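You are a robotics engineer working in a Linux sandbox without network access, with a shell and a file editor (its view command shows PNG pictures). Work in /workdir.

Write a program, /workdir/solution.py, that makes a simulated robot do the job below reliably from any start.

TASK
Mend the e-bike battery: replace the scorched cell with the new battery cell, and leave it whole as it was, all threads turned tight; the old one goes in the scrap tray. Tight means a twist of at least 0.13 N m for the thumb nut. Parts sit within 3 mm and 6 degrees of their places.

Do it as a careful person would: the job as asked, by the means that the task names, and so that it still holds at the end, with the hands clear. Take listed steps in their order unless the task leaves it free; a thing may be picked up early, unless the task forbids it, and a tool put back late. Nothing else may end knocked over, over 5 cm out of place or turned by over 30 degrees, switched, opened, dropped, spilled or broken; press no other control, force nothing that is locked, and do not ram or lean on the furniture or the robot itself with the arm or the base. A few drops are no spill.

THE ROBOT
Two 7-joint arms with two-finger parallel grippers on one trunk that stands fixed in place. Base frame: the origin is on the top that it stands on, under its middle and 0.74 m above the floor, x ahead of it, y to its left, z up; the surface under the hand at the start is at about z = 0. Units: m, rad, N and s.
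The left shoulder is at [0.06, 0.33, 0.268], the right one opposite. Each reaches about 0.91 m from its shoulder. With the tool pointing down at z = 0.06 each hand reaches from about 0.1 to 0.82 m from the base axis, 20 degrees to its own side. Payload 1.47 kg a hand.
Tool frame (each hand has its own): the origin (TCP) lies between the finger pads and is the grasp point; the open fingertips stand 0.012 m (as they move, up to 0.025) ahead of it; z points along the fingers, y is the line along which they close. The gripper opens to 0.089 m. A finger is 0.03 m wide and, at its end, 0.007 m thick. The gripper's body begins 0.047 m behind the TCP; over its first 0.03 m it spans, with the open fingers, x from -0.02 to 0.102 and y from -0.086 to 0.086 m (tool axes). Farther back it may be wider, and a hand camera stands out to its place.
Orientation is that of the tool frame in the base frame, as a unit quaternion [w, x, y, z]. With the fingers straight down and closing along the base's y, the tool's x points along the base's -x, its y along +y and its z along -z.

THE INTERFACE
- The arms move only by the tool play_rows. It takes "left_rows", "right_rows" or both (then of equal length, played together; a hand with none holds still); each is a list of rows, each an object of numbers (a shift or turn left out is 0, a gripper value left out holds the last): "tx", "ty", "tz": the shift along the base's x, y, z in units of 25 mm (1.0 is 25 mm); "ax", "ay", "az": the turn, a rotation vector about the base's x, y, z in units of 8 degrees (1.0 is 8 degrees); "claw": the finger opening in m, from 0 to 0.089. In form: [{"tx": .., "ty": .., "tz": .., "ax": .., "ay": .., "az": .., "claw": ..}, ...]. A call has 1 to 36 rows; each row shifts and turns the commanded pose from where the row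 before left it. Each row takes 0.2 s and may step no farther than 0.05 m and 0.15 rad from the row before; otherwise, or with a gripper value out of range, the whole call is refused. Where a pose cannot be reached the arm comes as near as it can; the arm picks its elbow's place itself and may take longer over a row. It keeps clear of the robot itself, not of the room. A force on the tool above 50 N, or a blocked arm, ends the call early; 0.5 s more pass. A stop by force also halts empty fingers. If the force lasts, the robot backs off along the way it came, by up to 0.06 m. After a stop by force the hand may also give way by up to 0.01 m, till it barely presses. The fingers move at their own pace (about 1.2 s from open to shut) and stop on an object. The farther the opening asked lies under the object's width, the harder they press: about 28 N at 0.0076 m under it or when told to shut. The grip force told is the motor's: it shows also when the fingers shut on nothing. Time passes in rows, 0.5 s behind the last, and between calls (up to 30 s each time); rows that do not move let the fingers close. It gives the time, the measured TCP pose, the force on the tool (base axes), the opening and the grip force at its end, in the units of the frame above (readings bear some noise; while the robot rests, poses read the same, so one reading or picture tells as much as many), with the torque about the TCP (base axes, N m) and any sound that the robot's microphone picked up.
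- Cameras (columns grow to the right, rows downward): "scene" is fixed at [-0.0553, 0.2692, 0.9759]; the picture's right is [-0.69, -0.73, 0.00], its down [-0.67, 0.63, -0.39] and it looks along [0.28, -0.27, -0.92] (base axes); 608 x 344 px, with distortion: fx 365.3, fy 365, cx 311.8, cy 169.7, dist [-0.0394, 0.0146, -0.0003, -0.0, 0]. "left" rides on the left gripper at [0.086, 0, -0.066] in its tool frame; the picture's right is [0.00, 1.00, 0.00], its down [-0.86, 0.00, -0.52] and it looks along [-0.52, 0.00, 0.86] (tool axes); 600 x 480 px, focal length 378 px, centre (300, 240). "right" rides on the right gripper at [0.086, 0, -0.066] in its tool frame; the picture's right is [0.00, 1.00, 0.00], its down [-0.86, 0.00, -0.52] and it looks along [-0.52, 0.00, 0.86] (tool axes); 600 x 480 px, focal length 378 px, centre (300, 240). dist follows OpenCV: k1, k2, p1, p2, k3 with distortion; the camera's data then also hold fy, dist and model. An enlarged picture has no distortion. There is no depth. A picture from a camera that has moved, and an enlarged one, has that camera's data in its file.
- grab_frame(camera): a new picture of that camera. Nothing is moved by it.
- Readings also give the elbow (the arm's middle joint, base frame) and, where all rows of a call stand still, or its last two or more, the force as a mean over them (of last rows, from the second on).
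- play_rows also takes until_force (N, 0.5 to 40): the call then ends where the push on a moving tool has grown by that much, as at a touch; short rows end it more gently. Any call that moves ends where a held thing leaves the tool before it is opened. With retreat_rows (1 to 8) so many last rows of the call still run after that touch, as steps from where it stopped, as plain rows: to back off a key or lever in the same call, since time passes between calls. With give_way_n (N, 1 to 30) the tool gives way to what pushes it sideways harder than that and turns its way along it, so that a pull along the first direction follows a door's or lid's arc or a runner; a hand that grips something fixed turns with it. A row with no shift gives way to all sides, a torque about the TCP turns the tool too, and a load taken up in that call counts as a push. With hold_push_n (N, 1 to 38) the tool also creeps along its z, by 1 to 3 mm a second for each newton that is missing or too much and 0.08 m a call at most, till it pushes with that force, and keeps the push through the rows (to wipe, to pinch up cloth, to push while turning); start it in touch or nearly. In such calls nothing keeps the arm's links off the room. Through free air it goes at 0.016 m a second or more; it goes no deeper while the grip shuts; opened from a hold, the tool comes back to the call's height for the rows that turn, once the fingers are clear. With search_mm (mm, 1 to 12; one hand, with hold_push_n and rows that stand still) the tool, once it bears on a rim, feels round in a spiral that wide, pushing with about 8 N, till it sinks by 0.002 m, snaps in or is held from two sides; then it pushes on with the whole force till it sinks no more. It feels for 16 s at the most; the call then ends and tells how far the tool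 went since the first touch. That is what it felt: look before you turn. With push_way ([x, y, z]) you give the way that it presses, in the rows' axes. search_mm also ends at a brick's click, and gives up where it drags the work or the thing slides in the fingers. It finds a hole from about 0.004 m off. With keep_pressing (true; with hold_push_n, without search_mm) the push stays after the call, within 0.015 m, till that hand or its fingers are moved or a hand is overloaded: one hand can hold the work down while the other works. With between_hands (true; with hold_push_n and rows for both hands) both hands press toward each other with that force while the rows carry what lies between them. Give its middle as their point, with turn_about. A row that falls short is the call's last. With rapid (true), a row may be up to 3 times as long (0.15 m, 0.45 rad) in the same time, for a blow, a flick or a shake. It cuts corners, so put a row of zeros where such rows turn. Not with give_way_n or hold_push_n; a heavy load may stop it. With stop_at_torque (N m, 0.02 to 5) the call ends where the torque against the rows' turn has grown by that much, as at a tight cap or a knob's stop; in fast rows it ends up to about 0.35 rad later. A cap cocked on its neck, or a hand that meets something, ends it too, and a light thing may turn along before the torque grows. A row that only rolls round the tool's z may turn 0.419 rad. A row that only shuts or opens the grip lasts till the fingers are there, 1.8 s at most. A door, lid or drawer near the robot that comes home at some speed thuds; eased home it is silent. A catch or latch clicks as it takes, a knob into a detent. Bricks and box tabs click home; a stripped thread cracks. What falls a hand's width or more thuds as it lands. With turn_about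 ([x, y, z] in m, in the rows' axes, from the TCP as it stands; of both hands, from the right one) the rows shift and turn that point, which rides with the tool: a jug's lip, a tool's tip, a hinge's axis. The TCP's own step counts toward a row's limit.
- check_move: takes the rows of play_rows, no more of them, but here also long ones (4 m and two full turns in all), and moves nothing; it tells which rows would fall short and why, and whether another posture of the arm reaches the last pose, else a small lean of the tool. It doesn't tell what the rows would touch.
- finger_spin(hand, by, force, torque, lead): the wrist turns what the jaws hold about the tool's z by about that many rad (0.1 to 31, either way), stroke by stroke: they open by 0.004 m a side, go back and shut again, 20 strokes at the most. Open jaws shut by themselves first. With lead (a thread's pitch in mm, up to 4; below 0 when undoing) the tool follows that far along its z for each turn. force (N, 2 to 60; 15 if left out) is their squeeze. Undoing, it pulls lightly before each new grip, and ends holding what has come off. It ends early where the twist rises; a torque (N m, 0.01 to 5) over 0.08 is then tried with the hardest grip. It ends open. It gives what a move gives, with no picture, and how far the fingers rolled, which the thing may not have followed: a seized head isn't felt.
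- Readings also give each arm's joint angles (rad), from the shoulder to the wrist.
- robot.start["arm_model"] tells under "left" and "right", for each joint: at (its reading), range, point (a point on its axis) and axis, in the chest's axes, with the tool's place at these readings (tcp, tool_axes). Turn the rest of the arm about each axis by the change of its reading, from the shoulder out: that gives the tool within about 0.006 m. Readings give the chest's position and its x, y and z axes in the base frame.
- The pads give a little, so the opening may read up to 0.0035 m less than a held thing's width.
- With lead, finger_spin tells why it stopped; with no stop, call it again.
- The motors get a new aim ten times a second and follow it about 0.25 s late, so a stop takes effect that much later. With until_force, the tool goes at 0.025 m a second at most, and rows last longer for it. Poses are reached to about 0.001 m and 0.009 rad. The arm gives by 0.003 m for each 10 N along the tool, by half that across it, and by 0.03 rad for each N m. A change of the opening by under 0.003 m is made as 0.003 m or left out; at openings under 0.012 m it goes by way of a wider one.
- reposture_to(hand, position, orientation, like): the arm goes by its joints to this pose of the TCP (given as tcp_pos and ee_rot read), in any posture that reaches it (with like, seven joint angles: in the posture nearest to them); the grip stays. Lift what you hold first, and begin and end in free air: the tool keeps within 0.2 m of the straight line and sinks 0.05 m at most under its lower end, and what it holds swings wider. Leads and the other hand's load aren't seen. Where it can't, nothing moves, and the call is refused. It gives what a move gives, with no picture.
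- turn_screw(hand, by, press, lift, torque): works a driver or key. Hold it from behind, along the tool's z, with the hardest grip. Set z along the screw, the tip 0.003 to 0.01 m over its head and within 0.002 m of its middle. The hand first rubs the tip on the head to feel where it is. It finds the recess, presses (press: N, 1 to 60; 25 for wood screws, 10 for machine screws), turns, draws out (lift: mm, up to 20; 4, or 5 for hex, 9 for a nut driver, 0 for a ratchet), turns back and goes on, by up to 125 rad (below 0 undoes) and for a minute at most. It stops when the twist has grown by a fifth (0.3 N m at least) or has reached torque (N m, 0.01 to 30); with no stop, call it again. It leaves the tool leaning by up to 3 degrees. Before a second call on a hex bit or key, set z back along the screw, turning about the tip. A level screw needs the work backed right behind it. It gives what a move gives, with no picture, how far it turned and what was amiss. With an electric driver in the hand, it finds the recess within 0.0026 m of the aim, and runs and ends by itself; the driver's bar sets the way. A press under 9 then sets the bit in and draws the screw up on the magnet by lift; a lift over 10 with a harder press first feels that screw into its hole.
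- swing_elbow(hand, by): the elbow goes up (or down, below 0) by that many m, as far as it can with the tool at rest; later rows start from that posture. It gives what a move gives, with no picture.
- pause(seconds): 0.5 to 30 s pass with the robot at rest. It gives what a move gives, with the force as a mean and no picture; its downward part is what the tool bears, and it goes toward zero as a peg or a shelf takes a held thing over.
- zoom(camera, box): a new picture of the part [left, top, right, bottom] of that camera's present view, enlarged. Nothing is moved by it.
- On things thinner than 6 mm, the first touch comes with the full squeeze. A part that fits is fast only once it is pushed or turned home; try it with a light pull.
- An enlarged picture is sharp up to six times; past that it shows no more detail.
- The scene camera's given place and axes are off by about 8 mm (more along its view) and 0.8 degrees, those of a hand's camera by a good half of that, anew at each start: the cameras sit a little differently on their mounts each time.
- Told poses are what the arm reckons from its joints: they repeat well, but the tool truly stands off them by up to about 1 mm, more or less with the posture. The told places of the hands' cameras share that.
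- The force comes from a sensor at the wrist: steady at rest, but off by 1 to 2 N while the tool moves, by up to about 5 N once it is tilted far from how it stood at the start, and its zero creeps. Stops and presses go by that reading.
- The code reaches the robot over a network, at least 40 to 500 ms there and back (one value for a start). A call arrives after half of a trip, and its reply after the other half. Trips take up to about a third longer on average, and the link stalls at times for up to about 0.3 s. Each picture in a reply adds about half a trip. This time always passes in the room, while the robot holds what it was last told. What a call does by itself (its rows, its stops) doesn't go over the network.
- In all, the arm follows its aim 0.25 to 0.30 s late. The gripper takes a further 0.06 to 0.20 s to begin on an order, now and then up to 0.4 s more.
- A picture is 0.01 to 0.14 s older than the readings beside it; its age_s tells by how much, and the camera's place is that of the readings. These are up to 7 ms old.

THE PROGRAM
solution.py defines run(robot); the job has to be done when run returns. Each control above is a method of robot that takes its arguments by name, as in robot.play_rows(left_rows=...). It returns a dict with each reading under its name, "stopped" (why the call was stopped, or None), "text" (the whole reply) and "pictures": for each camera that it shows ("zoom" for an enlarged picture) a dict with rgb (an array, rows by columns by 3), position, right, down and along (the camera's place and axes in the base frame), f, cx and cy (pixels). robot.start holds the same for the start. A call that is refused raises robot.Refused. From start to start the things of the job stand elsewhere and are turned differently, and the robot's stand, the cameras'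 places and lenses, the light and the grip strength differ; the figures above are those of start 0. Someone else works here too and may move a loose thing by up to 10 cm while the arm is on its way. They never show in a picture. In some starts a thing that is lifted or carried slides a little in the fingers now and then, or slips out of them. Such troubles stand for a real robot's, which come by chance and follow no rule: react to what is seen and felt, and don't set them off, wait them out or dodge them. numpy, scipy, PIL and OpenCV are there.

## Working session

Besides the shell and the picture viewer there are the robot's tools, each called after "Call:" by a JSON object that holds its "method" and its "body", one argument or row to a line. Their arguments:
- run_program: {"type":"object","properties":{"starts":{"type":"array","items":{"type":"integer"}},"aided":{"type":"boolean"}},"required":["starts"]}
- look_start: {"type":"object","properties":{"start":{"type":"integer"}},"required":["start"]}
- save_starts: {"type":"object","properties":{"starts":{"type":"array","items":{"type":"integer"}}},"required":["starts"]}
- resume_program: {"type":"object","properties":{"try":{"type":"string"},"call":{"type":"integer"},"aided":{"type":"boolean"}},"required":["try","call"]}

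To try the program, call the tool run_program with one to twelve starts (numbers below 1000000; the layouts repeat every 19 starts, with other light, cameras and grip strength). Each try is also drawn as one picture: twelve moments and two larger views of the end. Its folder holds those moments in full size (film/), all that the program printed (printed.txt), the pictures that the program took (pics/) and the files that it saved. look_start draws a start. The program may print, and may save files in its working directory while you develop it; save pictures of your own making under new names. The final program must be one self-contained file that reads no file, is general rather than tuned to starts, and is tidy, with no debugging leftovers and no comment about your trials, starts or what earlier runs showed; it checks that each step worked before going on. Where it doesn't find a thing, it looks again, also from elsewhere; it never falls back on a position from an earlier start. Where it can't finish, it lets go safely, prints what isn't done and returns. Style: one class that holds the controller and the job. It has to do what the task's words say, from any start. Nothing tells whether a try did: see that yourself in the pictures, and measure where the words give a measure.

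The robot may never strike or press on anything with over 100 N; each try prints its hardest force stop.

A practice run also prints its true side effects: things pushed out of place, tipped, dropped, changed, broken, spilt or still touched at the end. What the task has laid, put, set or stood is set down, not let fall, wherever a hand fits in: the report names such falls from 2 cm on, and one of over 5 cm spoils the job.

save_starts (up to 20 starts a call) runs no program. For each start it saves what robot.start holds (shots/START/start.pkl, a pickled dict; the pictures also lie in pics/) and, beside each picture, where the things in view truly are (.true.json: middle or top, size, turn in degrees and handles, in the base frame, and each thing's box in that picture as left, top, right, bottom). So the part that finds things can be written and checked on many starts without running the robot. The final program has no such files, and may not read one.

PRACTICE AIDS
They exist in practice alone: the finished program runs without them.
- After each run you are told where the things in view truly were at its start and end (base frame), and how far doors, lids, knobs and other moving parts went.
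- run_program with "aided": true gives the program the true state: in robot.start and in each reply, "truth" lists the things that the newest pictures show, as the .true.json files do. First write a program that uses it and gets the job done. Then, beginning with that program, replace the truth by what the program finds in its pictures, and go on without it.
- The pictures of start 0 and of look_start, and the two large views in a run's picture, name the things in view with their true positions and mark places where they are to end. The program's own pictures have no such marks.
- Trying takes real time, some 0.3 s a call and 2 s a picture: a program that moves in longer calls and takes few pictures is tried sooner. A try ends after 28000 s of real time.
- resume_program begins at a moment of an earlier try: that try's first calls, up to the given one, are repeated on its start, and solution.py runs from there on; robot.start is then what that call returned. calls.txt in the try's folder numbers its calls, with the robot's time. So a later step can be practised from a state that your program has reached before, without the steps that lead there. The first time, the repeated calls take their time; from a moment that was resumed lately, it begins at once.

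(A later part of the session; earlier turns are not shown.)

View /workdir/tmp/scenes0.png

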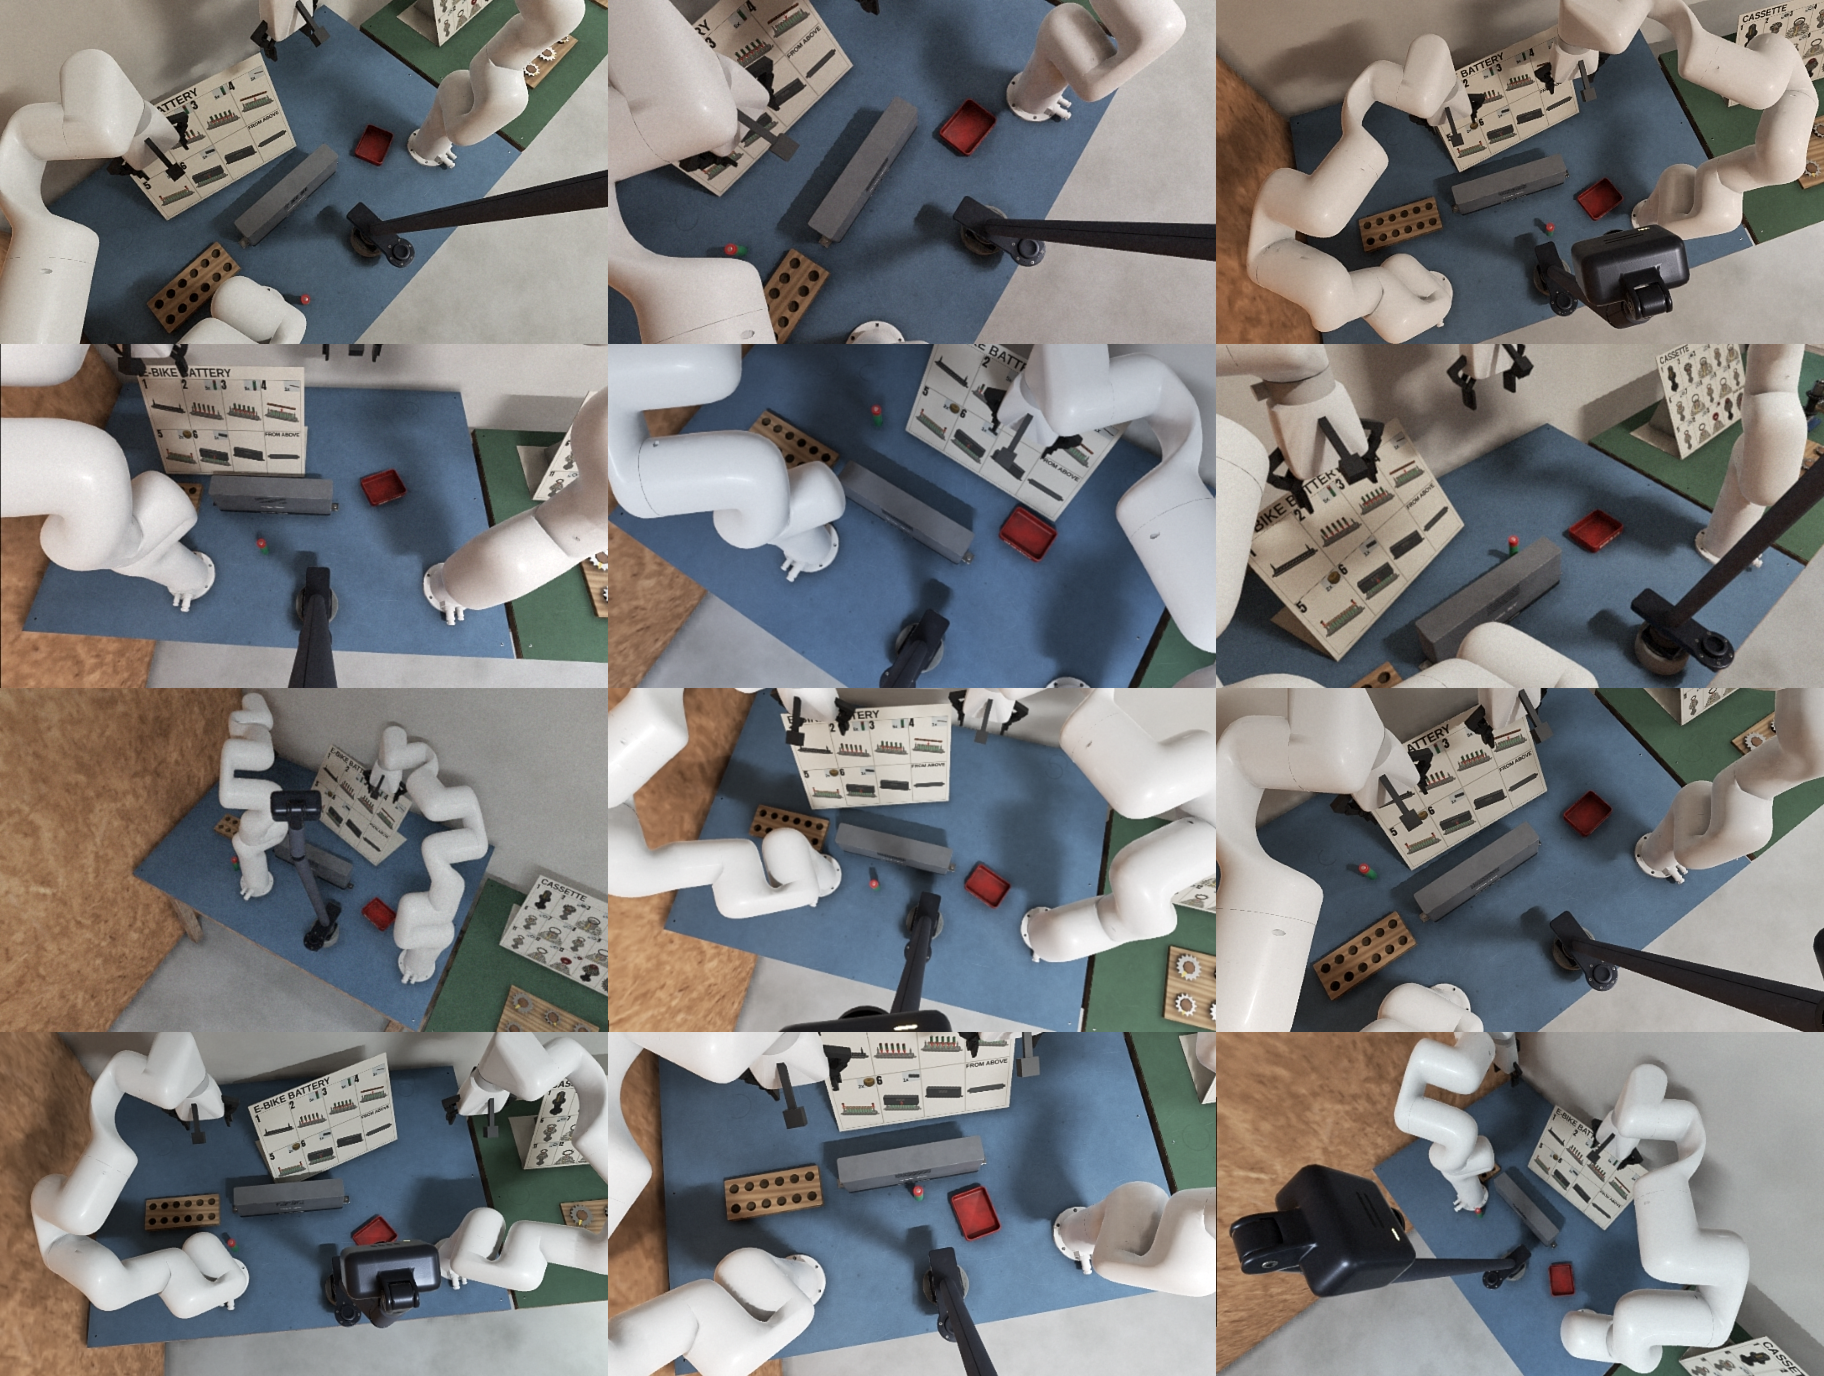

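View /workdir/tmp/scenes1.png

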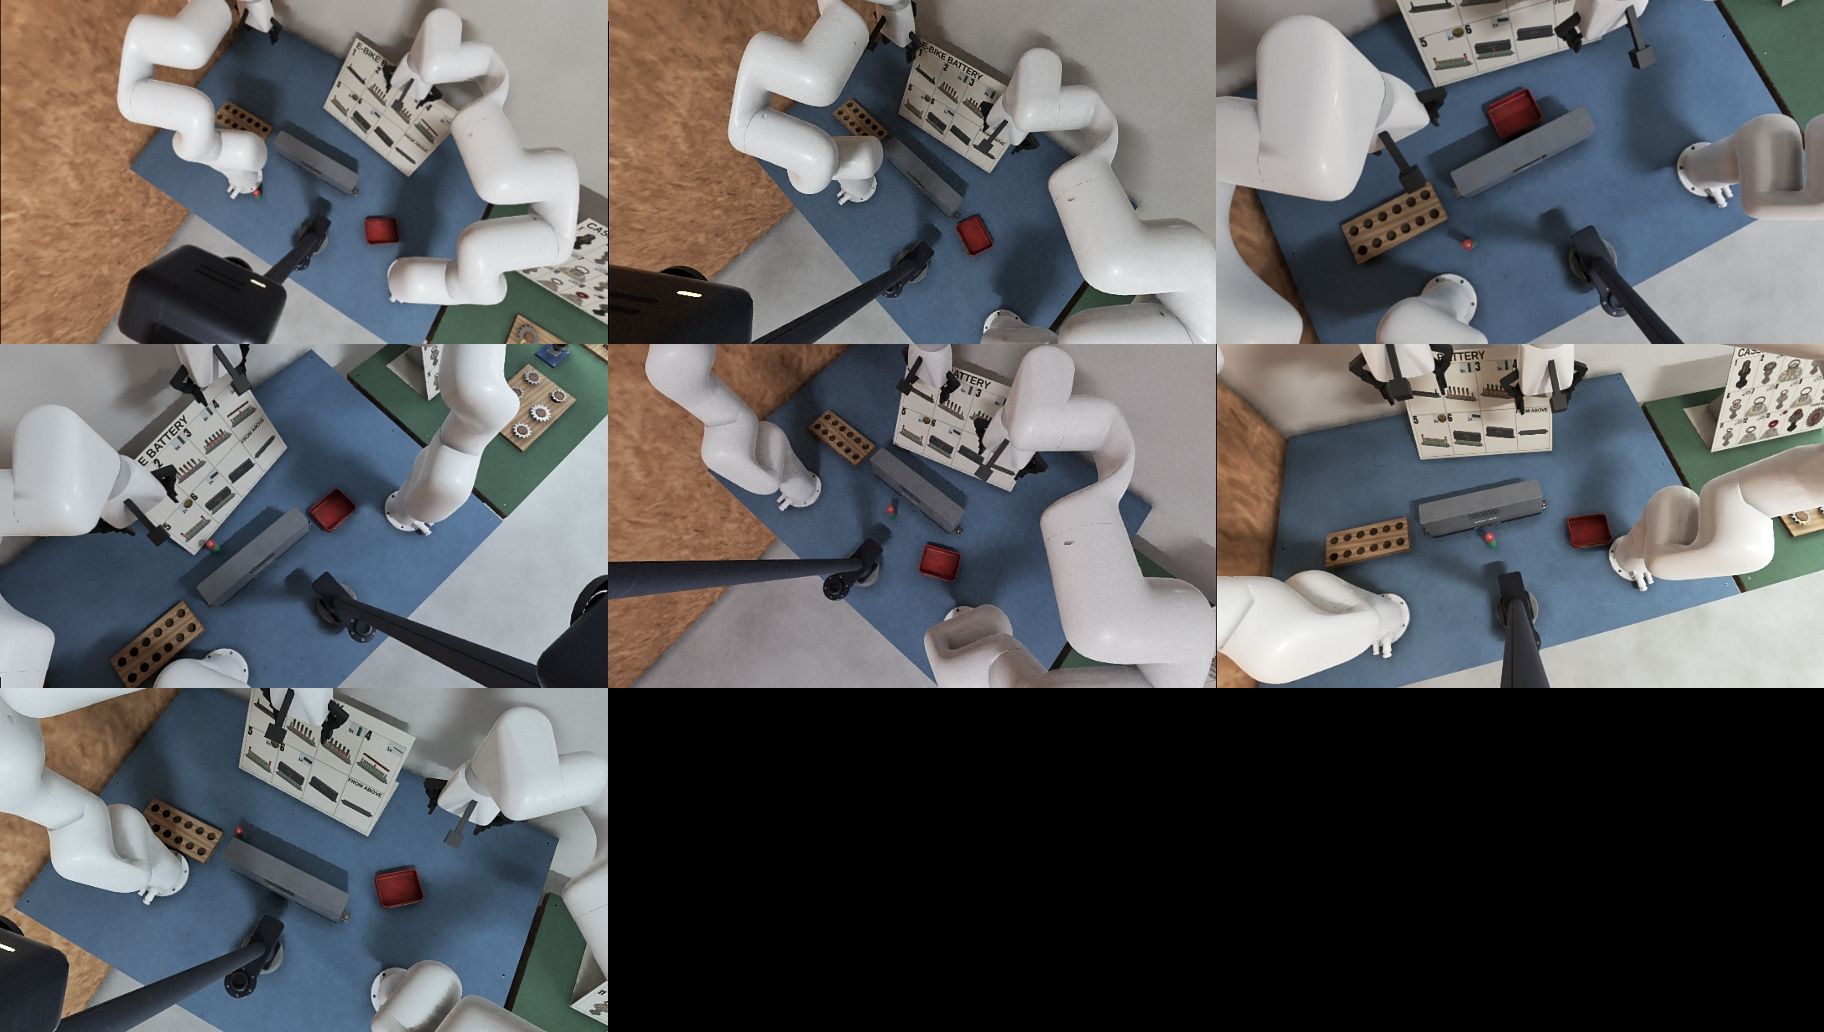

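```bash
cd /workdir; cat > explib.py <<'EOF'
import numpy as np, cv2, json, os
from scipy.spatial.transform import Rotation as Rot

def q2R(q): return Rot.from_quat([q[1],q[2],q[3],q[0]]).as_matrix()
def R2q(R):
    x,y,z,w=Rot.from_matrix(R).as_quat(); return [w,x,y,z]
DOWN=np.diag([-1.,1,-1])
def down(yaw_deg=0,tilt_deg=0):
    return Rot.from_euler('z',yaw_deg,degrees=True).as_matrix()@DOWN@Rot.from_euler('y',tilt_deg,degrees=True).as_matrix()

class X:
    def __init__(s,robot):
        s.r=robot; s.last=robot.start
    def pos(s,h): return np.array(s.last[h+'_tcp_pos'])
    def rot(s,h): return q2R(s.last[h+'_ee_rot'])
    def call(s,name,**k):
        rep=getattr(s.r,name)(**k)
        if 'left_tcp_pos' in rep: s.last=rep
        return rep
    def brief(s,h,tag=''):
        L=s.last
        print(tag,'t',L['time_s'],h,L[h+'_tcp_pos'],L[h+'_ee_rot'],'F',L[h+'_force'],'M',L[h+'_moment'],'w',L[h+'_grip_width'],L[h+'_grip_force'],'stop',L['stopped'],'J',L[h+'_joint angles'])
    def rows(s,h,p=None,R=None,claw=None,step=0.03,rstep=0.12):
        p0,R0=s.pos(h),s.rot(h)
        d=np.zeros(3) if p is None else np.array(p)-p0
        w=np.zeros(3) if R is None else Rot.from_matrix(R@R0.T).as_rotvec()
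        n=max(1,int(np.ceil(max(np.linalg.norm(d)/step,np.linalg.norm(w)/rstep))))
        row=dict(zip(('tx','ty','tz','ax','ay','az'),map(float,np.r_[d/n/0.025,np.degrees(w)/n/8])))
        if claw is not None: row['claw']=claw
        return [dict(row) for _ in range(n)]
    def move(s,h,p=None,R=None,claw=None,step=0.03,rstep=0.12,**k):
        rows=s.rows(h,p,R,claw,step,rstep)
        for i in range(0,len(rows),36):
            rep=s.call('play_rows',**{h+'_rows':rows[i:i+36]},**k)
            if rep['stopped']: break
        s.brief(h,'move')
        return rep
    def claw(s,h,w):
        rep=s.call('play_rows',**{h+'_rows':[{'claw':w}]}); s.brief(h,'claw'); return rep
    def pic(s,cam):
        return s.call('grab_frame',camera=cam)['pictures'][cam]
    def zoom(s,cam,box):
        return s.call('zoom',camera=cam,box=[int(b) for b in box])['pictures']['zoom']
EOF
cat > solution.py <<'EOF'
import sys, os
sys.path.insert(0,'/workdir')
from explib import *
def run(robot):
    print(os.getcwd())
    x=X(robot)
    print(robot.start.get('truth'))
    rep=x.move('left',[0.33,0.2,0.36],down(0))
    print(rep['text']); print(rep.keys(), rep['pictures'].keys())
    rep=x.call('zoom',camera='left',box=[0,150,300,390]); print(rep['text']); print({k:v for k,v in rep['pictures']['zoom'].items() if k!='rgb'}, rep['pictures']['zoom']['rgb'].shape)
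    x.move('left',[0.33,0.12,0.33],down(0))
    x.pic('left')
    for b in ([100,100,300,260],[300,100,500,260],[100,240,300,400],[300,240,500,400]):
        x.zoom('left',b)
    x.move('left',[0.25,0.12,0.25],down(0,0))
    x.pic('left')
    x.move('left',[0.2,0.1,0.2],down(0,0))
    x.pic('left')
    x.move('left',[0.2,0.1,0.2],down(0,-25))
    x.pic('left')
    x.pic('scene')
EOF
```

```text
(no output)
```

Call:
{"method": "run_program", "body": {
  "starts": [0],
  "aided": true
}}

```text
start 0: the program ran to its end; ended at 9 s after 15 calls; force stops 0; side effects: none; picture: runs/003_start0/film.png
truly, at the start (base frame, m): battery cell middle [0.003, 0.233, 0.035], turned -59.0 degrees; battery cover middle [0.225, 0.08, 0.06], turned -90.0 degrees; pack scrap top [0.175, -0.213, 0.004], turned -69.0 degrees; battery leaflet middle [0.472, 0.137, 0.133], turned -101.0 degrees; cell block middle [0.225, 0.41, 0.011], turned -90.0 degrees; scrap tray middle [0.175, -0.213, 0.013], turned -69.0 degrees
truly, at the end (base frame, m): battery cell middle [0.003, 0.233, 0.035], turned -59.0 degrees; battery cover middle [0.225, 0.08, 0.06], turned -90.0 degrees; pack scrap top [0.175, -0.213, 0.004], turned -69.0 degrees; battery leaflet middle [0.472, 0.137, 0.133], turned -101.0 degrees; cell block middle [0.225, 0.41, 0.011], turned -90.0 degrees; scrap tray middle [0.175, -0.213, 0.013], turned -69.0 degrees
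5, 0.026], 'yaw': -69.0, 'tilt': 0, 'foot_top_z': [0.0, 0.026]}]
move t 1.5 left [0.3301, 0.2001, 0.36] [0.001, -0.001, 1.0, 0.0] F [-0.2, 0.3, -0.2] M [-0.04, -0.02, 0.0] w 0.0888 0.0 stop None J [1.328, -0.761, -0.55, 2.178, -0.372, 1.639, -2.257]
time_s: 1.5
left_tcp_pos: [0.3301, 0.2001, 0.36]
left_ee_rot: [0.001, -0.001, 1.0, 0.0]
left_force: [-0.2, 0.3, -0.2]
left_moment: [-0.04, -0.02, 0.0]
left_grip_width: 0.0888
left_grip_force: 0.0
left_joint angles: [1.328, -0.761, -0.55, 2.178, -0.372, 1.639, -2.257]
left_elbow: [0.046, 0.5011, 0.511]
right_tcp_pos: [0.3818, -0.0871, 0.3774]
right_ee_rot: [0.0, -0.001, 1.0, -0.001]
right_force: [-0.1, 0.0, 0.0]
right_moment: [0.0, -0.01, 0.0]
right_grip_width: 0.0888
right_grip_force: 0.1
right_joint angles: [0.794, -0.243, -0.124, 1.866, -0.03, 1.518, -2.468]
right_elbow: [0.0509, -0.3491, 0.5649]
left joints allow a turn about the tool's z of: [1.92, -6.283]
chest position: [0.0, -0.0001, 0.2679]
chest axes: [[1.0, 0.0, 0.0], [0.0, 1.0, 0.0], [0.0, 0.0, 1.0]]
dict_keys(['stopped', 'text', 'time_s', 'left_tcp_pos', 'left_ee_rot', 'left_force', 'left_moment', 'left_grip_width', 'left_grip_force', 'left_joint angles', 'left_elbow', 'right_tcp_pos', 'right_ee_rot', 'right_force', 'right_moment', 'right_grip_width', 'right_grip_force', 'right_joint angles', 'right_elbow', "left joints allow a turn about the tool's z of", 'chest position', 'chest axes', 'truth', 'pictures']) dict_keys([])
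2.00 times; it has an f, cx and cy of its own
{'position': array([0.244 , 0.2006, 0.4267]), 'right': array([-5.e-04,  1.e+00, -2.e-04]), 'down': array([8.554e-01, 5.000e-04, 5.178e-01]), 'along': array([ 0.5178,  0.    , -0.8554]), 'f': 756.0, 'cx': 600.0, 'cy': 180.0, 'age_s': 0.034} (480, 600, 3)
move t 3.0 left [0.3296, 0.1197, 0.3299] [0.0, 0.0, 1.0, 0.001] F [0.2, 0.2, 0.4] M [-0.04, 0.04, 0.0] w 0.0888 0.0 stop None J [1.428, -0.578, -0.569, 2.178, -0.3, 1.473, -2.173]
move t 5.5 left [0.2503, 0.1205, 0.2495] [0.001, -0.001, 1.0, 0.0] F [-0.1, 0.1, 0.2] M [-0.01, 0.0, 0.01] w 0.0888 0.1 stop None J [1.384, -0.756, -0.435, 2.553, -0.305, 1.307, -2.0]
move t 7.1 left [0.2001, 0.0998, 0.2004] [-0.002, 0.003, 1.0, -0.001] F [-0.1, 0.5, -0.1] M [-0.07, 0.0, 0.0] w 0.0888 0.1 stop None J [1.445, -0.752, -0.377, 2.712, -0.274, 1.161, -1.873]
move t 8.8 left [0.1998, 0.1006, 0.2004] [0.216, 0.001, 0.976, -0.002] F [-0.1, 0.2, -0.1] M [-0.01, -0.01, -0.01] w 0.0888 0.1 stop None J [1.375, -0.852, -0.03, 2.864, -0.511, 1.084, -1.557]
```

```bash
cd /workdir; ls -R runs/003_start0; cat runs/003_start0/calls.txt; head -c 600 runs/003_start0/printed.txt
```

```text
runs/003_start0:
calls.txt
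film
film.png
pics
printed.txt
solution.py

runs/003_start0/film:
00_0s.png
01_0s.png
02_6s.png
03_6s.png
04_6s.png
05_6s.png
06_9s.png
07_9s.png
08_9s.png
09_9s.png
10_9s.png
11_9s.png

runs/003_start0/pics:
000_left.json
000_left.png
000_right.json
000_right.png
000_scene.json
000_scene.png
002_zoom.json
002_zoom.png
004_left.json
004_left.png
005_zoom.json
005_zoom.png
006_zoom.json
006_zoom.png
007_zoom.json
007_zoom.png
008_zoom.json
008_zoom.png
011_left.json
011_left.png
013_left.json
013_left.png
015_left.json
015_left.png
016_scene.json
016_scene.png
1 1.5 s play_rows
2 1.6 s zoom
3 3.0 s play_rows
4 3.1 s grab_frame
5 3.3 s zoom
6 3.6 s zoom
7 3.8 s zoom
8 4.0 s zoom
9 5.5 s play_rows
10 5.7 s grab_frame
11 7.1 s play_rows
12 7.2 s grab_frame
13 8.8 s play_rows
14 8.9 s grab_frame
15 9.2 s grab_frame
/workdir/runs/003_start0
[{'name': 'battery cell', 'centre': [0.003, 0.233, 0.035], 'size': [0.021, 0.021, 0.07], 'yaw': -59.0, 'tilt': 0, 'foot_top_z': [0.0, 0.07]}, {'name': 'battery cover', 'centre': [0.225, 0.08, 0.06], 'size': [0.316, 0.056, 0.092], 'yaw': -90.0, 'tilt': 0, 'foot_top_z': [0.014, 0.106]}, {'name': 'pack scrap', 'top': [0.175, -0.213, 0.004], 'size': [0.104, 0.079], 'yaw': -69.0}, {'name': 'battery leaflet', 'centre': [0.472, 0.137, 0.133], 'size': [0.42, 0.193, 0.265], 'yaw': -101.0, 'tilt': 0, 'foot_top_z': [0.0, 0.265]}, {'name': 'cell block', 'centre': [0.225, 0.41, 0.0
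```

View /workdir/runs/003_start0/film.png

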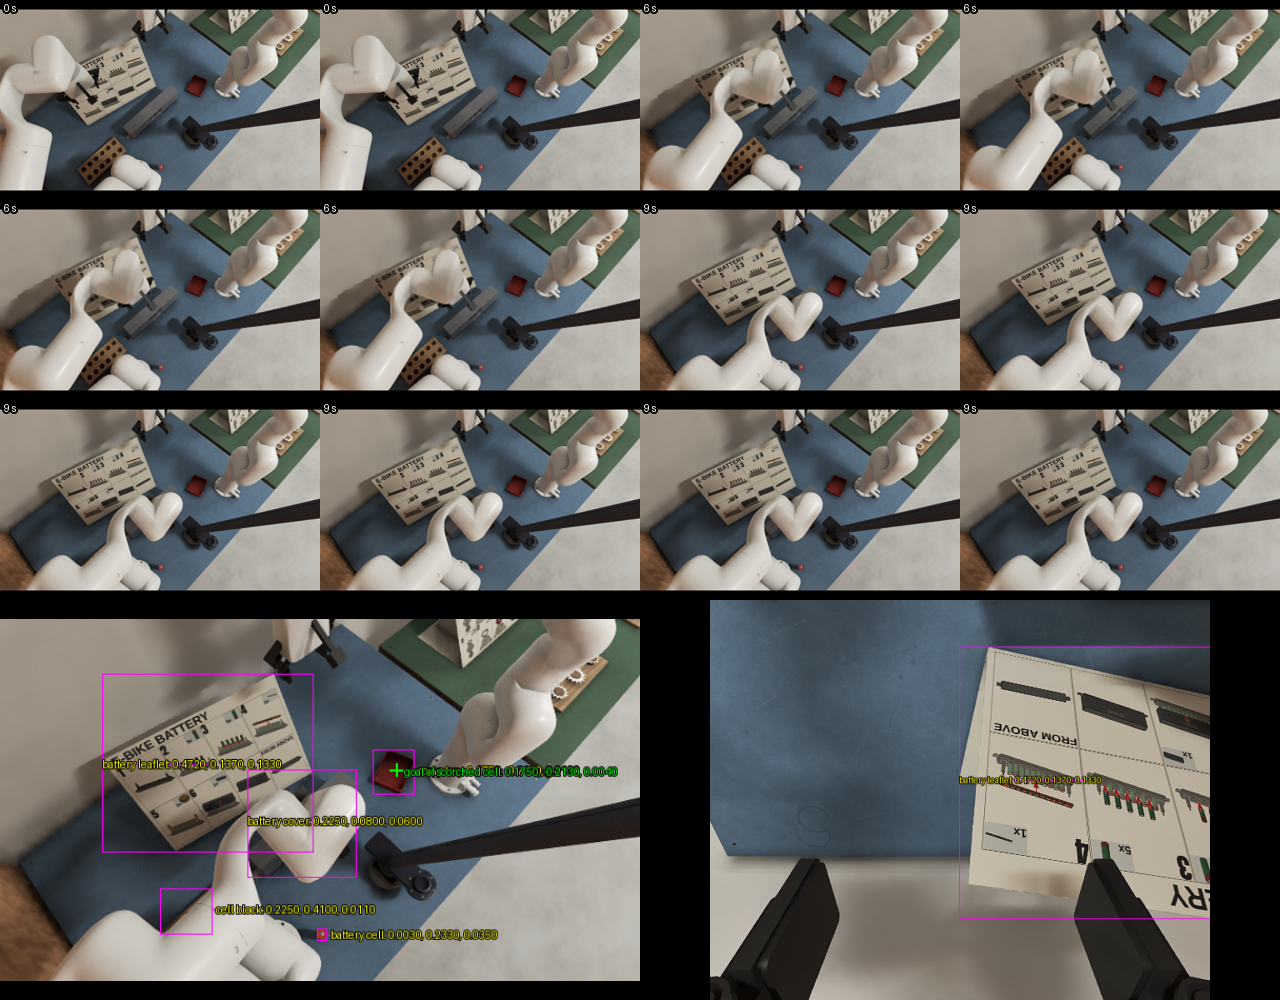

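```bash
cd /workdir; cat > mont.py <<'EOF'
import sys, cv2, numpy as np, os
def mont(out, files, cols=2, rot=False, scale=1.0):
    ims=[]
    for f in files:
        i=cv2.imread(f)
        if rot: i=cv2.rotate(i,cv2.ROTATE_180)
        if scale!=1: i=cv2.resize(i,None,fx=scale,fy=scale,interpolation=cv2.INTER_AREA if scale<1 else cv2.INTER_CUBIC)
        cv2.putText(i,os.path.basename(f)[:-4],(4,14),0,0.45,(0,255,255),1)
        ims.append(i)
    H=max(i.shape[0] for i in ims); W=max(i.shape[1] for i in ims)
    rows=(len(ims)+cols-1)//cols
    g=np.zeros((rows*H,cols*W,3),np.uint8)
    for k,i in enumerate(ims):
        g[k//cols*H:k//cols*H+i.shape[0],k%cols*W:k%cols*W+i.shape[1]]=i
    cv2.imwrite(out,g)
if __name__=='__main__':
    import argparse
    a=argparse.ArgumentParser(); a.add_argument('files',nargs='+'); a.add_argument('-o',default='tmp/m.png'); a.add_argument('-c',type=int,default=2); a.add_argument('-r',action='store_true'); a.add_argument('-s',type=float,default=1)
    a=a.parse_args(); mont(a.o,a.files,a.c,a.r,a.s)
EOF
python3 mont.py -r -c 2 -o tmp/a.png runs/003_start0/pics/00{8,7,6,5}_zoom.png; python3 mont.py -c 2 -o tmp/b.png runs/003_start0/pics/0{04,11,13,15}_left.png
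```

```text
(no output)
```

View /workdir/tmp/a.png

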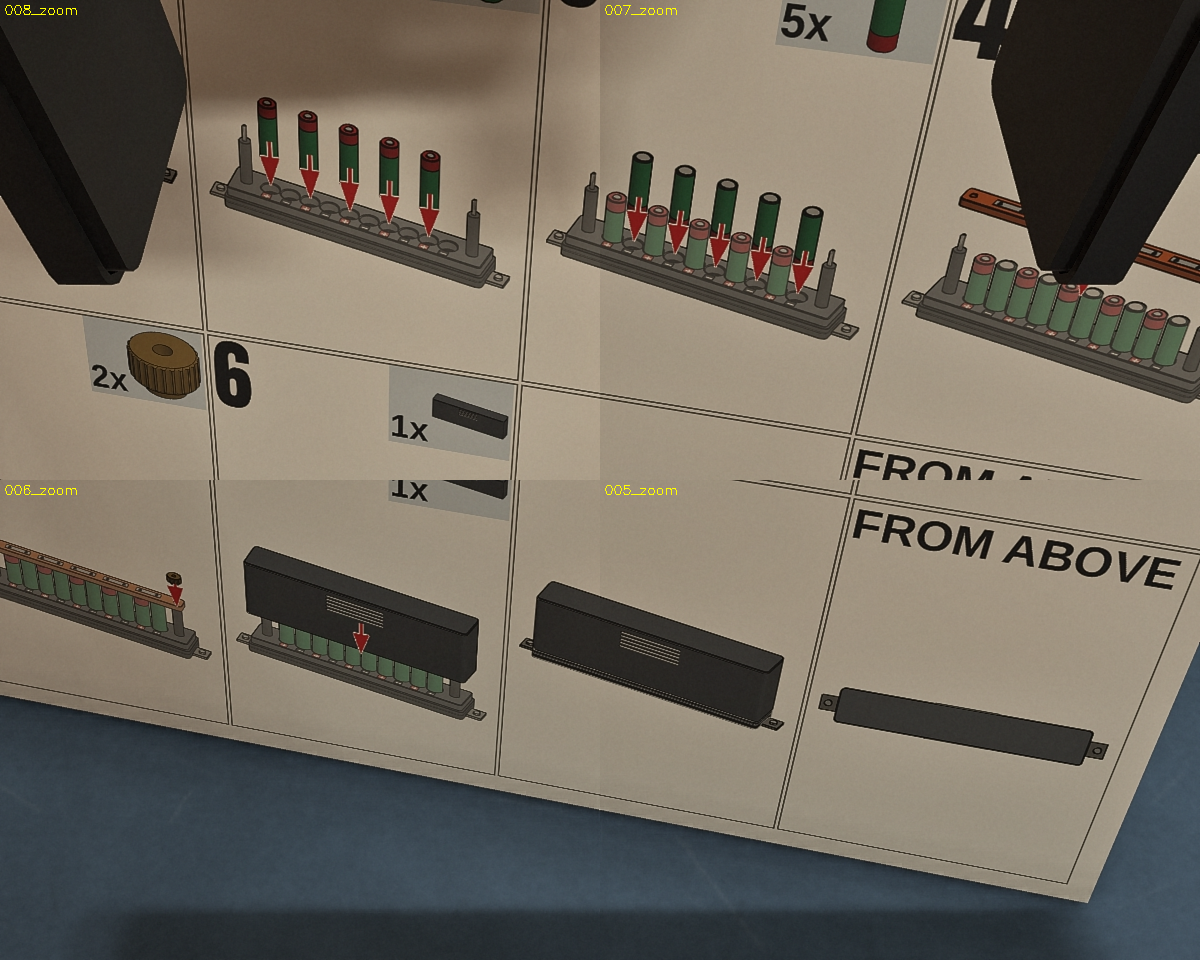

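View /workdir/tmp/b.png

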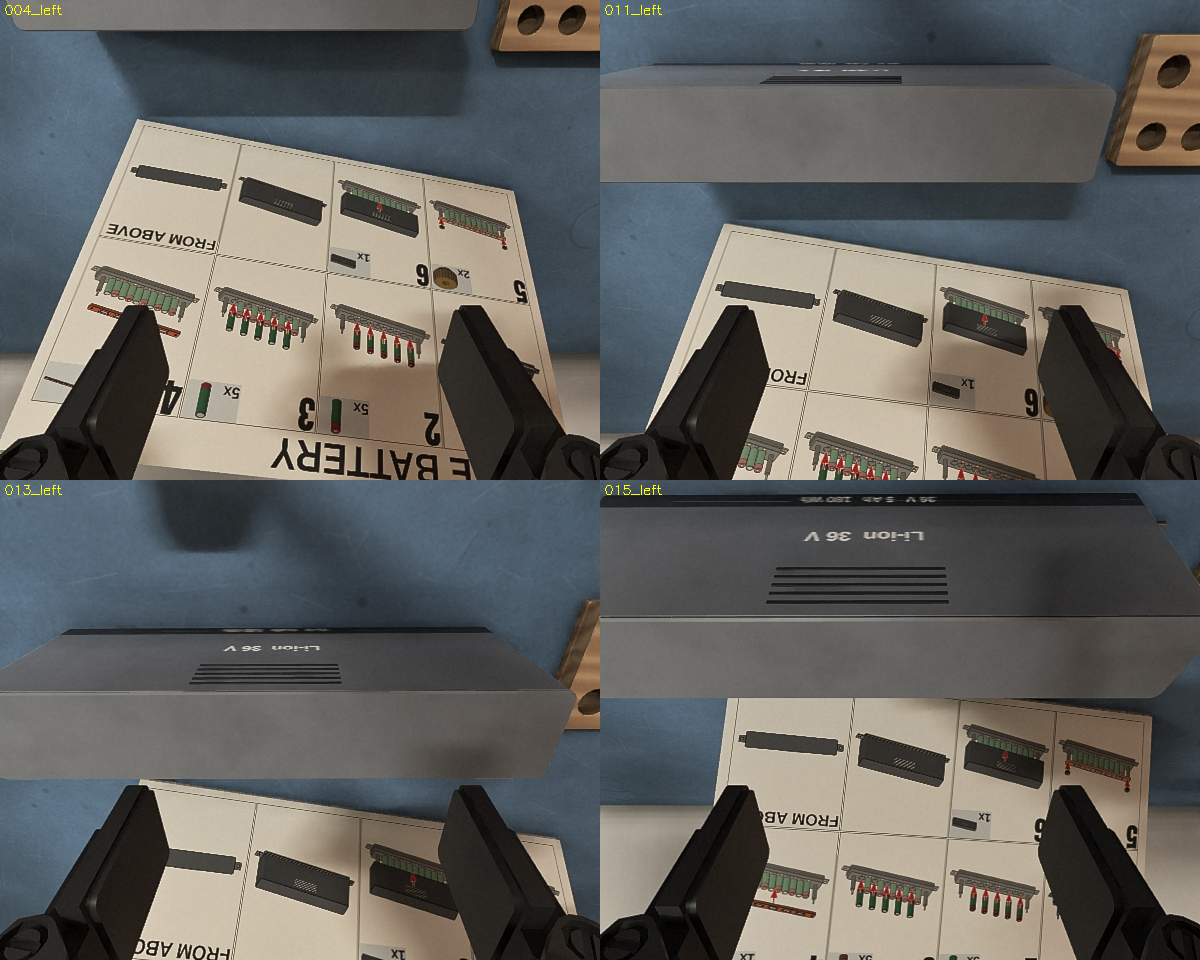

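```bash
cd /workdir; cat > solution.py <<'EOF'
import sys, os
sys.path.insert(0,'/workdir')
from explib import *
def T(rep,name): return [t for t in rep['truth'] if t['name']==name]
def run(robot):
    x=X(robot)
    c=np.array(T(robot.start,'battery cover')[0]['centre'])
    x.move('left',[0.33,0.42,0.38],down(0))
    x.move('right',[c[0],c[1],0.36],down(90))
    print(x.last['text'])
    x.move('right',[c[0],c[1],0.16],down(90))
    x.pic('right')
    x.move('right',[c[0],c[1],0.082],down(90),step=0.015)
    x.claw('right',0.0)
    x.pic('right')
    for z in (0.085,0.09,0.1,0.13,0.22):
        x.move('right',[c[0],c[1],z],down(90),step=0.01)
    print(x.call('pause',seconds=1)['text'])
    x.move('right',[c[0],-0.2,0.22],down(90))
    x.move('right',[0.36,-0.3,0.22],down(90))
    x.move('right',[0.36,-0.3,0.08],down(90))
    x.move('right',[0.36,-0.3,0.06],down(90),step=0.004,until_force=4)
    x.claw('right',0.089)
    x.move('right',[0.36,-0.3,0.3],down(90))
    x.pic('scene')
    for t in x.last['truth']: print(t)
    x.move('left',[c[0]+0.05,c[1],0.36],down(0))
    x.move('left',[c[0],c[1],0.25],down(0))
    x.pic('left')
    x.move('left',[c[0]-0.02,c[1],0.18],down(0,-20))
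    rep=x.call('grab_frame',camera='left')
    for t in rep['truth']: print(t)
    x.zoom('left',[0,0,300,240]);x.zoom('left',[300,0,600,240])
    x.move('left',[c[0]+0.06,c[1],0.25],down(0,0))
    x.pic('left')
EOF
```

```text
(no output)
```

Call:
{"method": "run_program", "body": {
  "starts": [0],
  "aided": true
}}

```text
start 0: the program ran to its end; ended at 40 s after 29 calls; force stops 0; side effects: none; picture: runs/004_start0/film.png
truly, at the start (base frame, m): battery cell middle [0.003, 0.233, 0.035], turned -59.0 degrees; battery cover middle [0.225, 0.08, 0.06], turned -90.0 degrees; pack scrap top [0.175, -0.213, 0.004], turned -69.0 degrees; battery leaflet middle [0.472, 0.137, 0.133], turned -101.0 degrees; cell block middle [0.225, 0.41, 0.011], turned -90.0 degrees; scrap tray middle [0.175, -0.213, 0.013], turned -69.0 degrees
truly, at the end (base frame, m): 
5, -1.047, 2.435, -3.063]
move t 25.9 right [0.3079, -0.256, 0.2187] [0.006, -0.706, 0.708, 0.014] F [-4.0, 21.9, -6.4] M [0.91, 0.1, -0.03] w 0.0559 27.0 stop None J [2.248, -2.039, -0.661, 2.513, -1.049, 2.435, -3.063]
move t 27.4 right [0.3078, -0.2521, 0.2171] [0.004, -0.707, 0.707, 0.009] F [-1.8, 13.2, -0.8] M [-0.15, -0.07, 0.1] w 0.0559 27.3 stop stopped in row 3 (right hand): the force on the tool changed by as much as was asked; the commanded pose now lies on the row's line, as far along as the tool got J [2.257, -2.03, -0.674, 2.517, -1.056, 2.431, -3.056]
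claw t 29.3 right [0.3085, -0.252, 0.2171] [-0.002, 0.708, -0.706, -0.011] F [0.1, 0.0, -0.1] M [0.0, 0.01, 0.0] w 0.0888 0.1 stop None J [2.258, -2.03, -0.675, 2.512, -1.056, 2.433, -3.058]
move t 30.8 right [0.36, -0.3031, 0.2996] [0.002, -0.703, 0.711, 0.001] F [0.2, 0.2, 0.1] M [-0.03, 0.02, 0.0] w 0.0888 0.0 stop None J [2.503, -1.906, -0.382, 2.159, -1.035, 2.714, -3.06]
{'name': 'battery cell', 'centre': [0.003, 0.233, 0.035], 'size': [0.021, 0.021, 0.07], 'yaw': -59.0, 'tilt': 0, 'foot_top_z': [0.0, 0.07]}
{'name': 'battery cover', 'centre': [0.327, -0.272, 0.046], 'size': [0.316, 0.056, 0.092], 'yaw': -81.0, 'tilt': 0, 'foot_top_z': [0.0, 0.092]}
{'name': 'pack scrap', 'top': [0.175, -0.213, 0.004], 'size': [0.104, 0.079], 'yaw': -69.0}
{'name': 'scrap tray', 'centre': [0.175, -0.213, 0.013], 'size': [0.11, 0.085, 0.026], 'yaw': -69.0, 'tilt': 0, 'foot_top_z': [0.0, 0.026]}
{'name': 'cell block', 'centre': [0.225, 0.41, 0.011], 'size': [0.224, 0.096, 0.022], 'yaw': -90.0, 'tilt': 0, 'foot_top_z': [0.0, 0.022]}
{'name': 'battery leaflet', 'centre': [0.472, 0.137, 0.133], 'size': [0.42, 0.193, 0.265], 'yaw': -101.0, 'tilt': 0, 'foot_top_z': [0.0, 0.265]}
move t 34.1 left [0.2745, 0.0801, 0.3593] [0.0, 0.0, 1.0, 0.001] F [-0.2, -0.3, 0.5] M [0.03, -0.03, 0.01] w 0.0888 0.1 stop None J [1.302, -0.529, -0.318, 2.126, -0.161, 1.525, -2.108]
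move t 35.6 left [0.2253, 0.0804, 0.25] [0.001, -0.001, 1.0, 0.0] F [0.3, 0.1, -0.3] M [-0.01, 0.03, 0.01] w 0.0888 0.1 stop None J [1.314, -0.639, -0.271, 2.52, -0.169, 1.248, -1.99]
move t 37.1 left [0.2047, 0.08, 0.1809] [0.174, 0.0, 0.985, -0.002] F [-0.1, -0.3, 0.1] M [0.04, 0.0, 0.03] w 0.0888 0.1 stop None J [1.255, -0.707, 0.01, 2.833, -0.407, 0.942, -1.649]
move t 39.2 left [0.2848, 0.0806, 0.2492] [-0.004, 0.003, 1.0, 0.001] F [-0.5, -0.3, -0.1] M [0.03, -0.07, 0.01] w 0.0888 0.1 stop None J [1.265, -0.504, -0.368, 2.419, -0.182, 1.21, -2.142]
```

```bash
cd /workdir; cut -c1-260 runs/004_start0/printed.txt; ls runs/004_start0/pics/*.png;  python3 mont.py -c 3 -o tmp/a.png $(ls runs/004_start0/pics/*.png | tail -n +4)
```

```text
move t 2.2 left [0.3298, 0.4203, 0.3799] [0.0, -0.001, 1.0, -0.001] F [-0.3, 0.2, 0.0] M [-0.02, -0.05, 0.0] w 0.0888 0.0 stop None J [1.072, -1.058, -0.66, 2.1, -0.604, 1.925, -2.669]
move t 5.7 right [0.2252, 0.0792, 0.36] [0.001, -0.707, 0.707, -0.001] F [0.0, -0.3, -0.4] M [0.04, -0.02, 0.0] w 0.0888 0.1 stop None J [2.787, -0.607, -1.171, 1.763, -0.557, 1.632, -3.06]
time_s: 5.7
left_tcp_pos: [0.3299, 0.4202, 0.38]
left_ee_rot: [0.0, 0.0, 1.0, 0.0]
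left_force: [0.1, 0.4, 0.0]
left_moment: [-0.04, 0.01, 0.0]
left_grip_width: 0.0888
left_grip_force: 0.0
left_joint angles: [1.072, -1.058, -0.66, 2.1, -0.606, 1.925, -2.669]
left_elbow: [-0.024, 0.5521, 0.448]
right_tcp_pos: [0.2252, 0.0792, 0.36]
right_ee_rot: [0.001, -0.707, 0.707, -0.001]
right_force: [0.0, -0.3, -0.4]
right_moment: [0.04, -0.02, 0.0]
right_grip_width: 0.0888
right_grip_force: 0.1
right_joint angles: [2.787, -0.607, -1.171, 1.763, -0.557, 1.632, -3.06]
right_elbow: [0.218, -0.3371, 0.52]
right joints allow a turn about the tool's z of: [6.283, -0.175]
chest position: [0.0, -0.0001, 0.2679]
chest axes: [[1.0, 0.0001, 0.0], [-0.0001, 1.0, 0.0], [0.0, 0.0, 1.0]]
move t 7.8 right [0.2244, 0.0795, 0.1597] [0.002, 0.707, -0.707, -0.002] F [-0.2, -0.3, -0.5] M [0.04, -0.03, 0.0] w 0.0888 0.1 stop None J [2.841, -0.688, -1.485, 2.203, -0.761, 1.145, -2.955]
move t 9.9 right [0.2251, 0.0803, 0.0819] [-0.001, 0.707, -0.707, 0.002] F [0.1, 0.1, 0.1] M [-0.02, 0.0, 0.01] w 0.0888 0.1 stop None J [2.985, -0.787, -1.705, 2.257, -0.97, 1.025, -2.841]
claw t 12.2 right [0.2244, 0.0804, 0.0821] [-0.001, 0.708, -0.706, 0.002] F [-0.6, -3.8, 2.0] M [0.37, 0.33, 0.29] w 0.0559 27.2 stop None J [2.983, -0.787, -1.703, 2.258, -0.969, 1.025, -2.843]
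move t 13.3 right [0.2244, 0.0804, 0.0821] [-0.001, 0.708, -0.706, 0.001] F [-2.6, 4.0, -7.4] M [-0.24, -0.29, 0.45] w 0.0559 27.3 stop None J [2.981, -0.787, -1.703, 2.258, -0.969, 1.025, -2.843]
move t 14.1 right [0.2265, 0.0798, 0.0926] [0.001, -0.705, 0.709, 0.004] F [-0.7, 0.0, -1.7] M [0.1, 0.01, 0.07] w 0.0559 26.7 stop None J [2.95, -0.785, -1.669, 2.257, -0.948, 1.038, -2.855]
move t 15.1 right [0.2252, 0.0795, 0.1001] [-0.003, -0.705, 0.71, -0.001] F [0.2, -0.2, -2.1] M [0.03, 0.0, 0.0] w 0.0559 27.4 stop None J [2.95, -0.778, -1.651, 2.244, -0.925, 1.066, -2.862]
move t 16.6 right [0.2249, 0.0802, 0.1307] [-0.001, 0.708, -0.706, 0.001] F [0.1, -0.3, -1.9] M [0.03, 0.01, 0.01] w 0.0559 26.7 stop None J [2.896, -0.763, -1.553, 2.227, -0.874, 1.124, -2.892]
move t 19.0 right [0.2245, 0.0799, 0.2198] [0.002, 0.708, -0.706, 0.0] F [0.0, -0.2, -2.2] M [0.03, 0.0, 0.0] w 0.0559 27.6 stop None J [2.805, -0.73, -1.339, 2.1, -0.73, 1.328, -2.958]
time_s: 20.7
left_tcp_pos: [0.3299, 0.4201, 0.3799]
left_ee_rot: [0.0, 0.0, 1.0, 0.0]
left_force: [-0.2, -0.1, 0.2]
left_mean force: [-0.21, 0.05, 0.15]
left_moment: [0.02, -0.04, 0.0]
left_grip_width: 0.0888
left_grip_force: 0.0
left_joint angles: [1.072, -1.058, -0.66, 2.1, -0.604, 1.925, -2.669]
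left_elbow: [-0.024, 0.5521, 0.448]
right_tcp_pos: [0.2244, 0.08, 0.2197]
right_ee_rot: [0.002, 0.708, -0.706, 0.0]
right_force: [0.2, 0.2, -1.9]
right_mean force: [0.02, 0.1, -2.07]
right_moment: [-0.04, 0.02, 0.0]
right_grip_width: 0.0559
right_grip_force: 27.3
right_joint angles: [2.805, -0.73, -1.339, 2.101, -0.73, 1.326, -2.958]
right_elbow: [0.2528, -0.3428, 0.4942]
chest position: [0.0, -0.0001, 0.2679]
chest axes: [[1.0, 0.0, 0.0], [0.0, 1.0, 0.0], [0.0, 0.0, 1.0]]
move t 23.5 right [0.2255, -0.1995, 0.22] [-0.001, 0.707, -0.707, -0.001] F [0.0, 0.3, -2.1] M [-0.05, 0.01, 0.0] w 0.0559 27.8 stop None J [2.032, -1.627, -0.74, 2.693, -0.81, 1.95, -3.0]
move t 25.0 right [0.3078, -0.2566, 0.2197] [0.009, -0.705, 0.709, 0.016] F [-4.6, 19.3, -5.9] M [0.81, 0.15, -0.22] w 0.0559 27.6 stop None J [2.246, -2.042, -0.654, 2.515, -1.047, 2.435, -3.063]
move t 25.9 right [0.3079, -0.256, 0.2187] [0.006, -0.706, 0.708, 0.014] F [-4.0, 21.9, -6.4] M [0.91, 0.1, -0.03] w 0.0559 27.0 stop None J [2.248, -2.039, -0.661, 2.513, -1.049, 2.435, -3.063]
move t 27.4 right [0.3078, -0.2521, 0.2171] [0.004, -0.707, 0.707, 0.009] F [-1.8, 13.2, -0.8] M [-0.15, -0.07, 0.1] w 0.0559 27.3 stop stopped in row 3 (right hand): the force on the tool changed by as much as was asked; the commanded pose now lies on the row
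claw t 29.3 right [0.3085, -0.252, 0.2171] [-0.002, 0.708, -0.706, -0.011] F [0.1, 0.0, -0.1] M [0.0, 0.01, 0.0] w 0.0888 0.1 stop None J [2.258, -2.03, -0.675, 2.512, -1.056, 2.433, -3.058]
move t 30.8 right [0.36, -0.3031, 0.2996] [0.002, -0.703, 0.711, 0.001] F [0.2, 0.2, 0.1] M [-0.03, 0.02, 0.0] w 0.0888 0.0 stop None J [2.503, -1.906, -0.382, 2.159, -1.035, 2.714, -3.06]
{'name': 'battery cell', 'centre': [0.003, 0.233, 0.035], 'size': [0.021, 0.021, 0.07], 'yaw': -59.0, 'tilt': 0, 'foot_top_z': [0.0, 0.07]}
{'name': 'battery cover', 'centre': [0.327, -0.272, 0.046], 'size': [0.316, 0.056, 0.092], 'yaw': -81.0, 'tilt': 0, 'foot_top_z': [0.0, 0.092]}
{'name': 'pack scrap', 'top': [0.175, -0.213, 0.004], 'size': [0.104, 0.079], 'yaw': -69.0}
{'name': 'scrap tray', 'centre': [0.175, -0.213, 0.013], 'size': [0.11, 0.085, 0.026], 'yaw': -69.0, 'tilt': 0, 'foot_top_z': [0.0, 0.026]}
{'name': 'cell block', 'centre': [0.225, 0.41, 0.011], 'size': [0.224, 0.096, 0.022], 'yaw': -90.0, 'tilt': 0, 'foot_top_z': [0.0, 0.022]}
{'name': 'battery leaflet', 'centre': [0.472, 0.137, 0.133], 'size': [0.42, 0.193, 0.265], 'yaw': -101.0, 'tilt': 0, 'foot_top_z': [0.0, 0.265]}
move t 34.1 left [0.2745, 0.0801, 0.3593] [0.0, 0.0, 1.0, 0.001] F [-0.2, -0.3, 0.5] M [0.03, -0.03, 0.01] w 0.0888 0.1 stop None J [1.302, -0.529, -0.318, 2.126, -0.161, 1.525, -2.108]
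move t 35.6 left [0.2253, 0.0804, 0.25] [0.001, -0.001, 1.0, 0.0] F [0.3, 0.1, -0.3] M [-0.01, 0.03, 0.01] w 0.0888 0.1 stop None J [1.314, -0.639, -0.271, 2.52, -0.169, 1.248, -1.99]
move t 37.1 left [0.2047, 0.08, 0.1809] [0.174, 0.0, 0.985, -0.002] F [-0.1, -0.3, 0.1] M [0.04, 0.0, 0.03] w 0.0888 0.1 stop None J [1.255, -0.707, 0.01, 2.833, -0.407, 0.942, -1.649]
move t 39.2 left [0.2848, 0.0806, 0.2492] [-0.004, 0.003, 1.0, 0.001] F [-0.5, -0.3, -0.1] M [0.03, -0.07, 0.01] w 0.0888 0.1 stop None J [1.265, -0.504, -0.368, 2.419, -0.182, 1.21, -2.142]
runs/004_start0/pics/000_left.png
runs/004_start0/pics/000_right.png
runs/004_start0/pics/000_scene.png
runs/004_start0/pics/005_right.png
runs/004_start0/pics/009_right.png
runs/004_start0/pics/025_scene.png
runs/004_start0/pics/028_left.png
runs/004_start0/pics/031_left.png
runs/004_start0/pics/032_zoom.png
runs/004_start0/pics/033_zoom.png
runs/004_start0/pics/035_left.png
```

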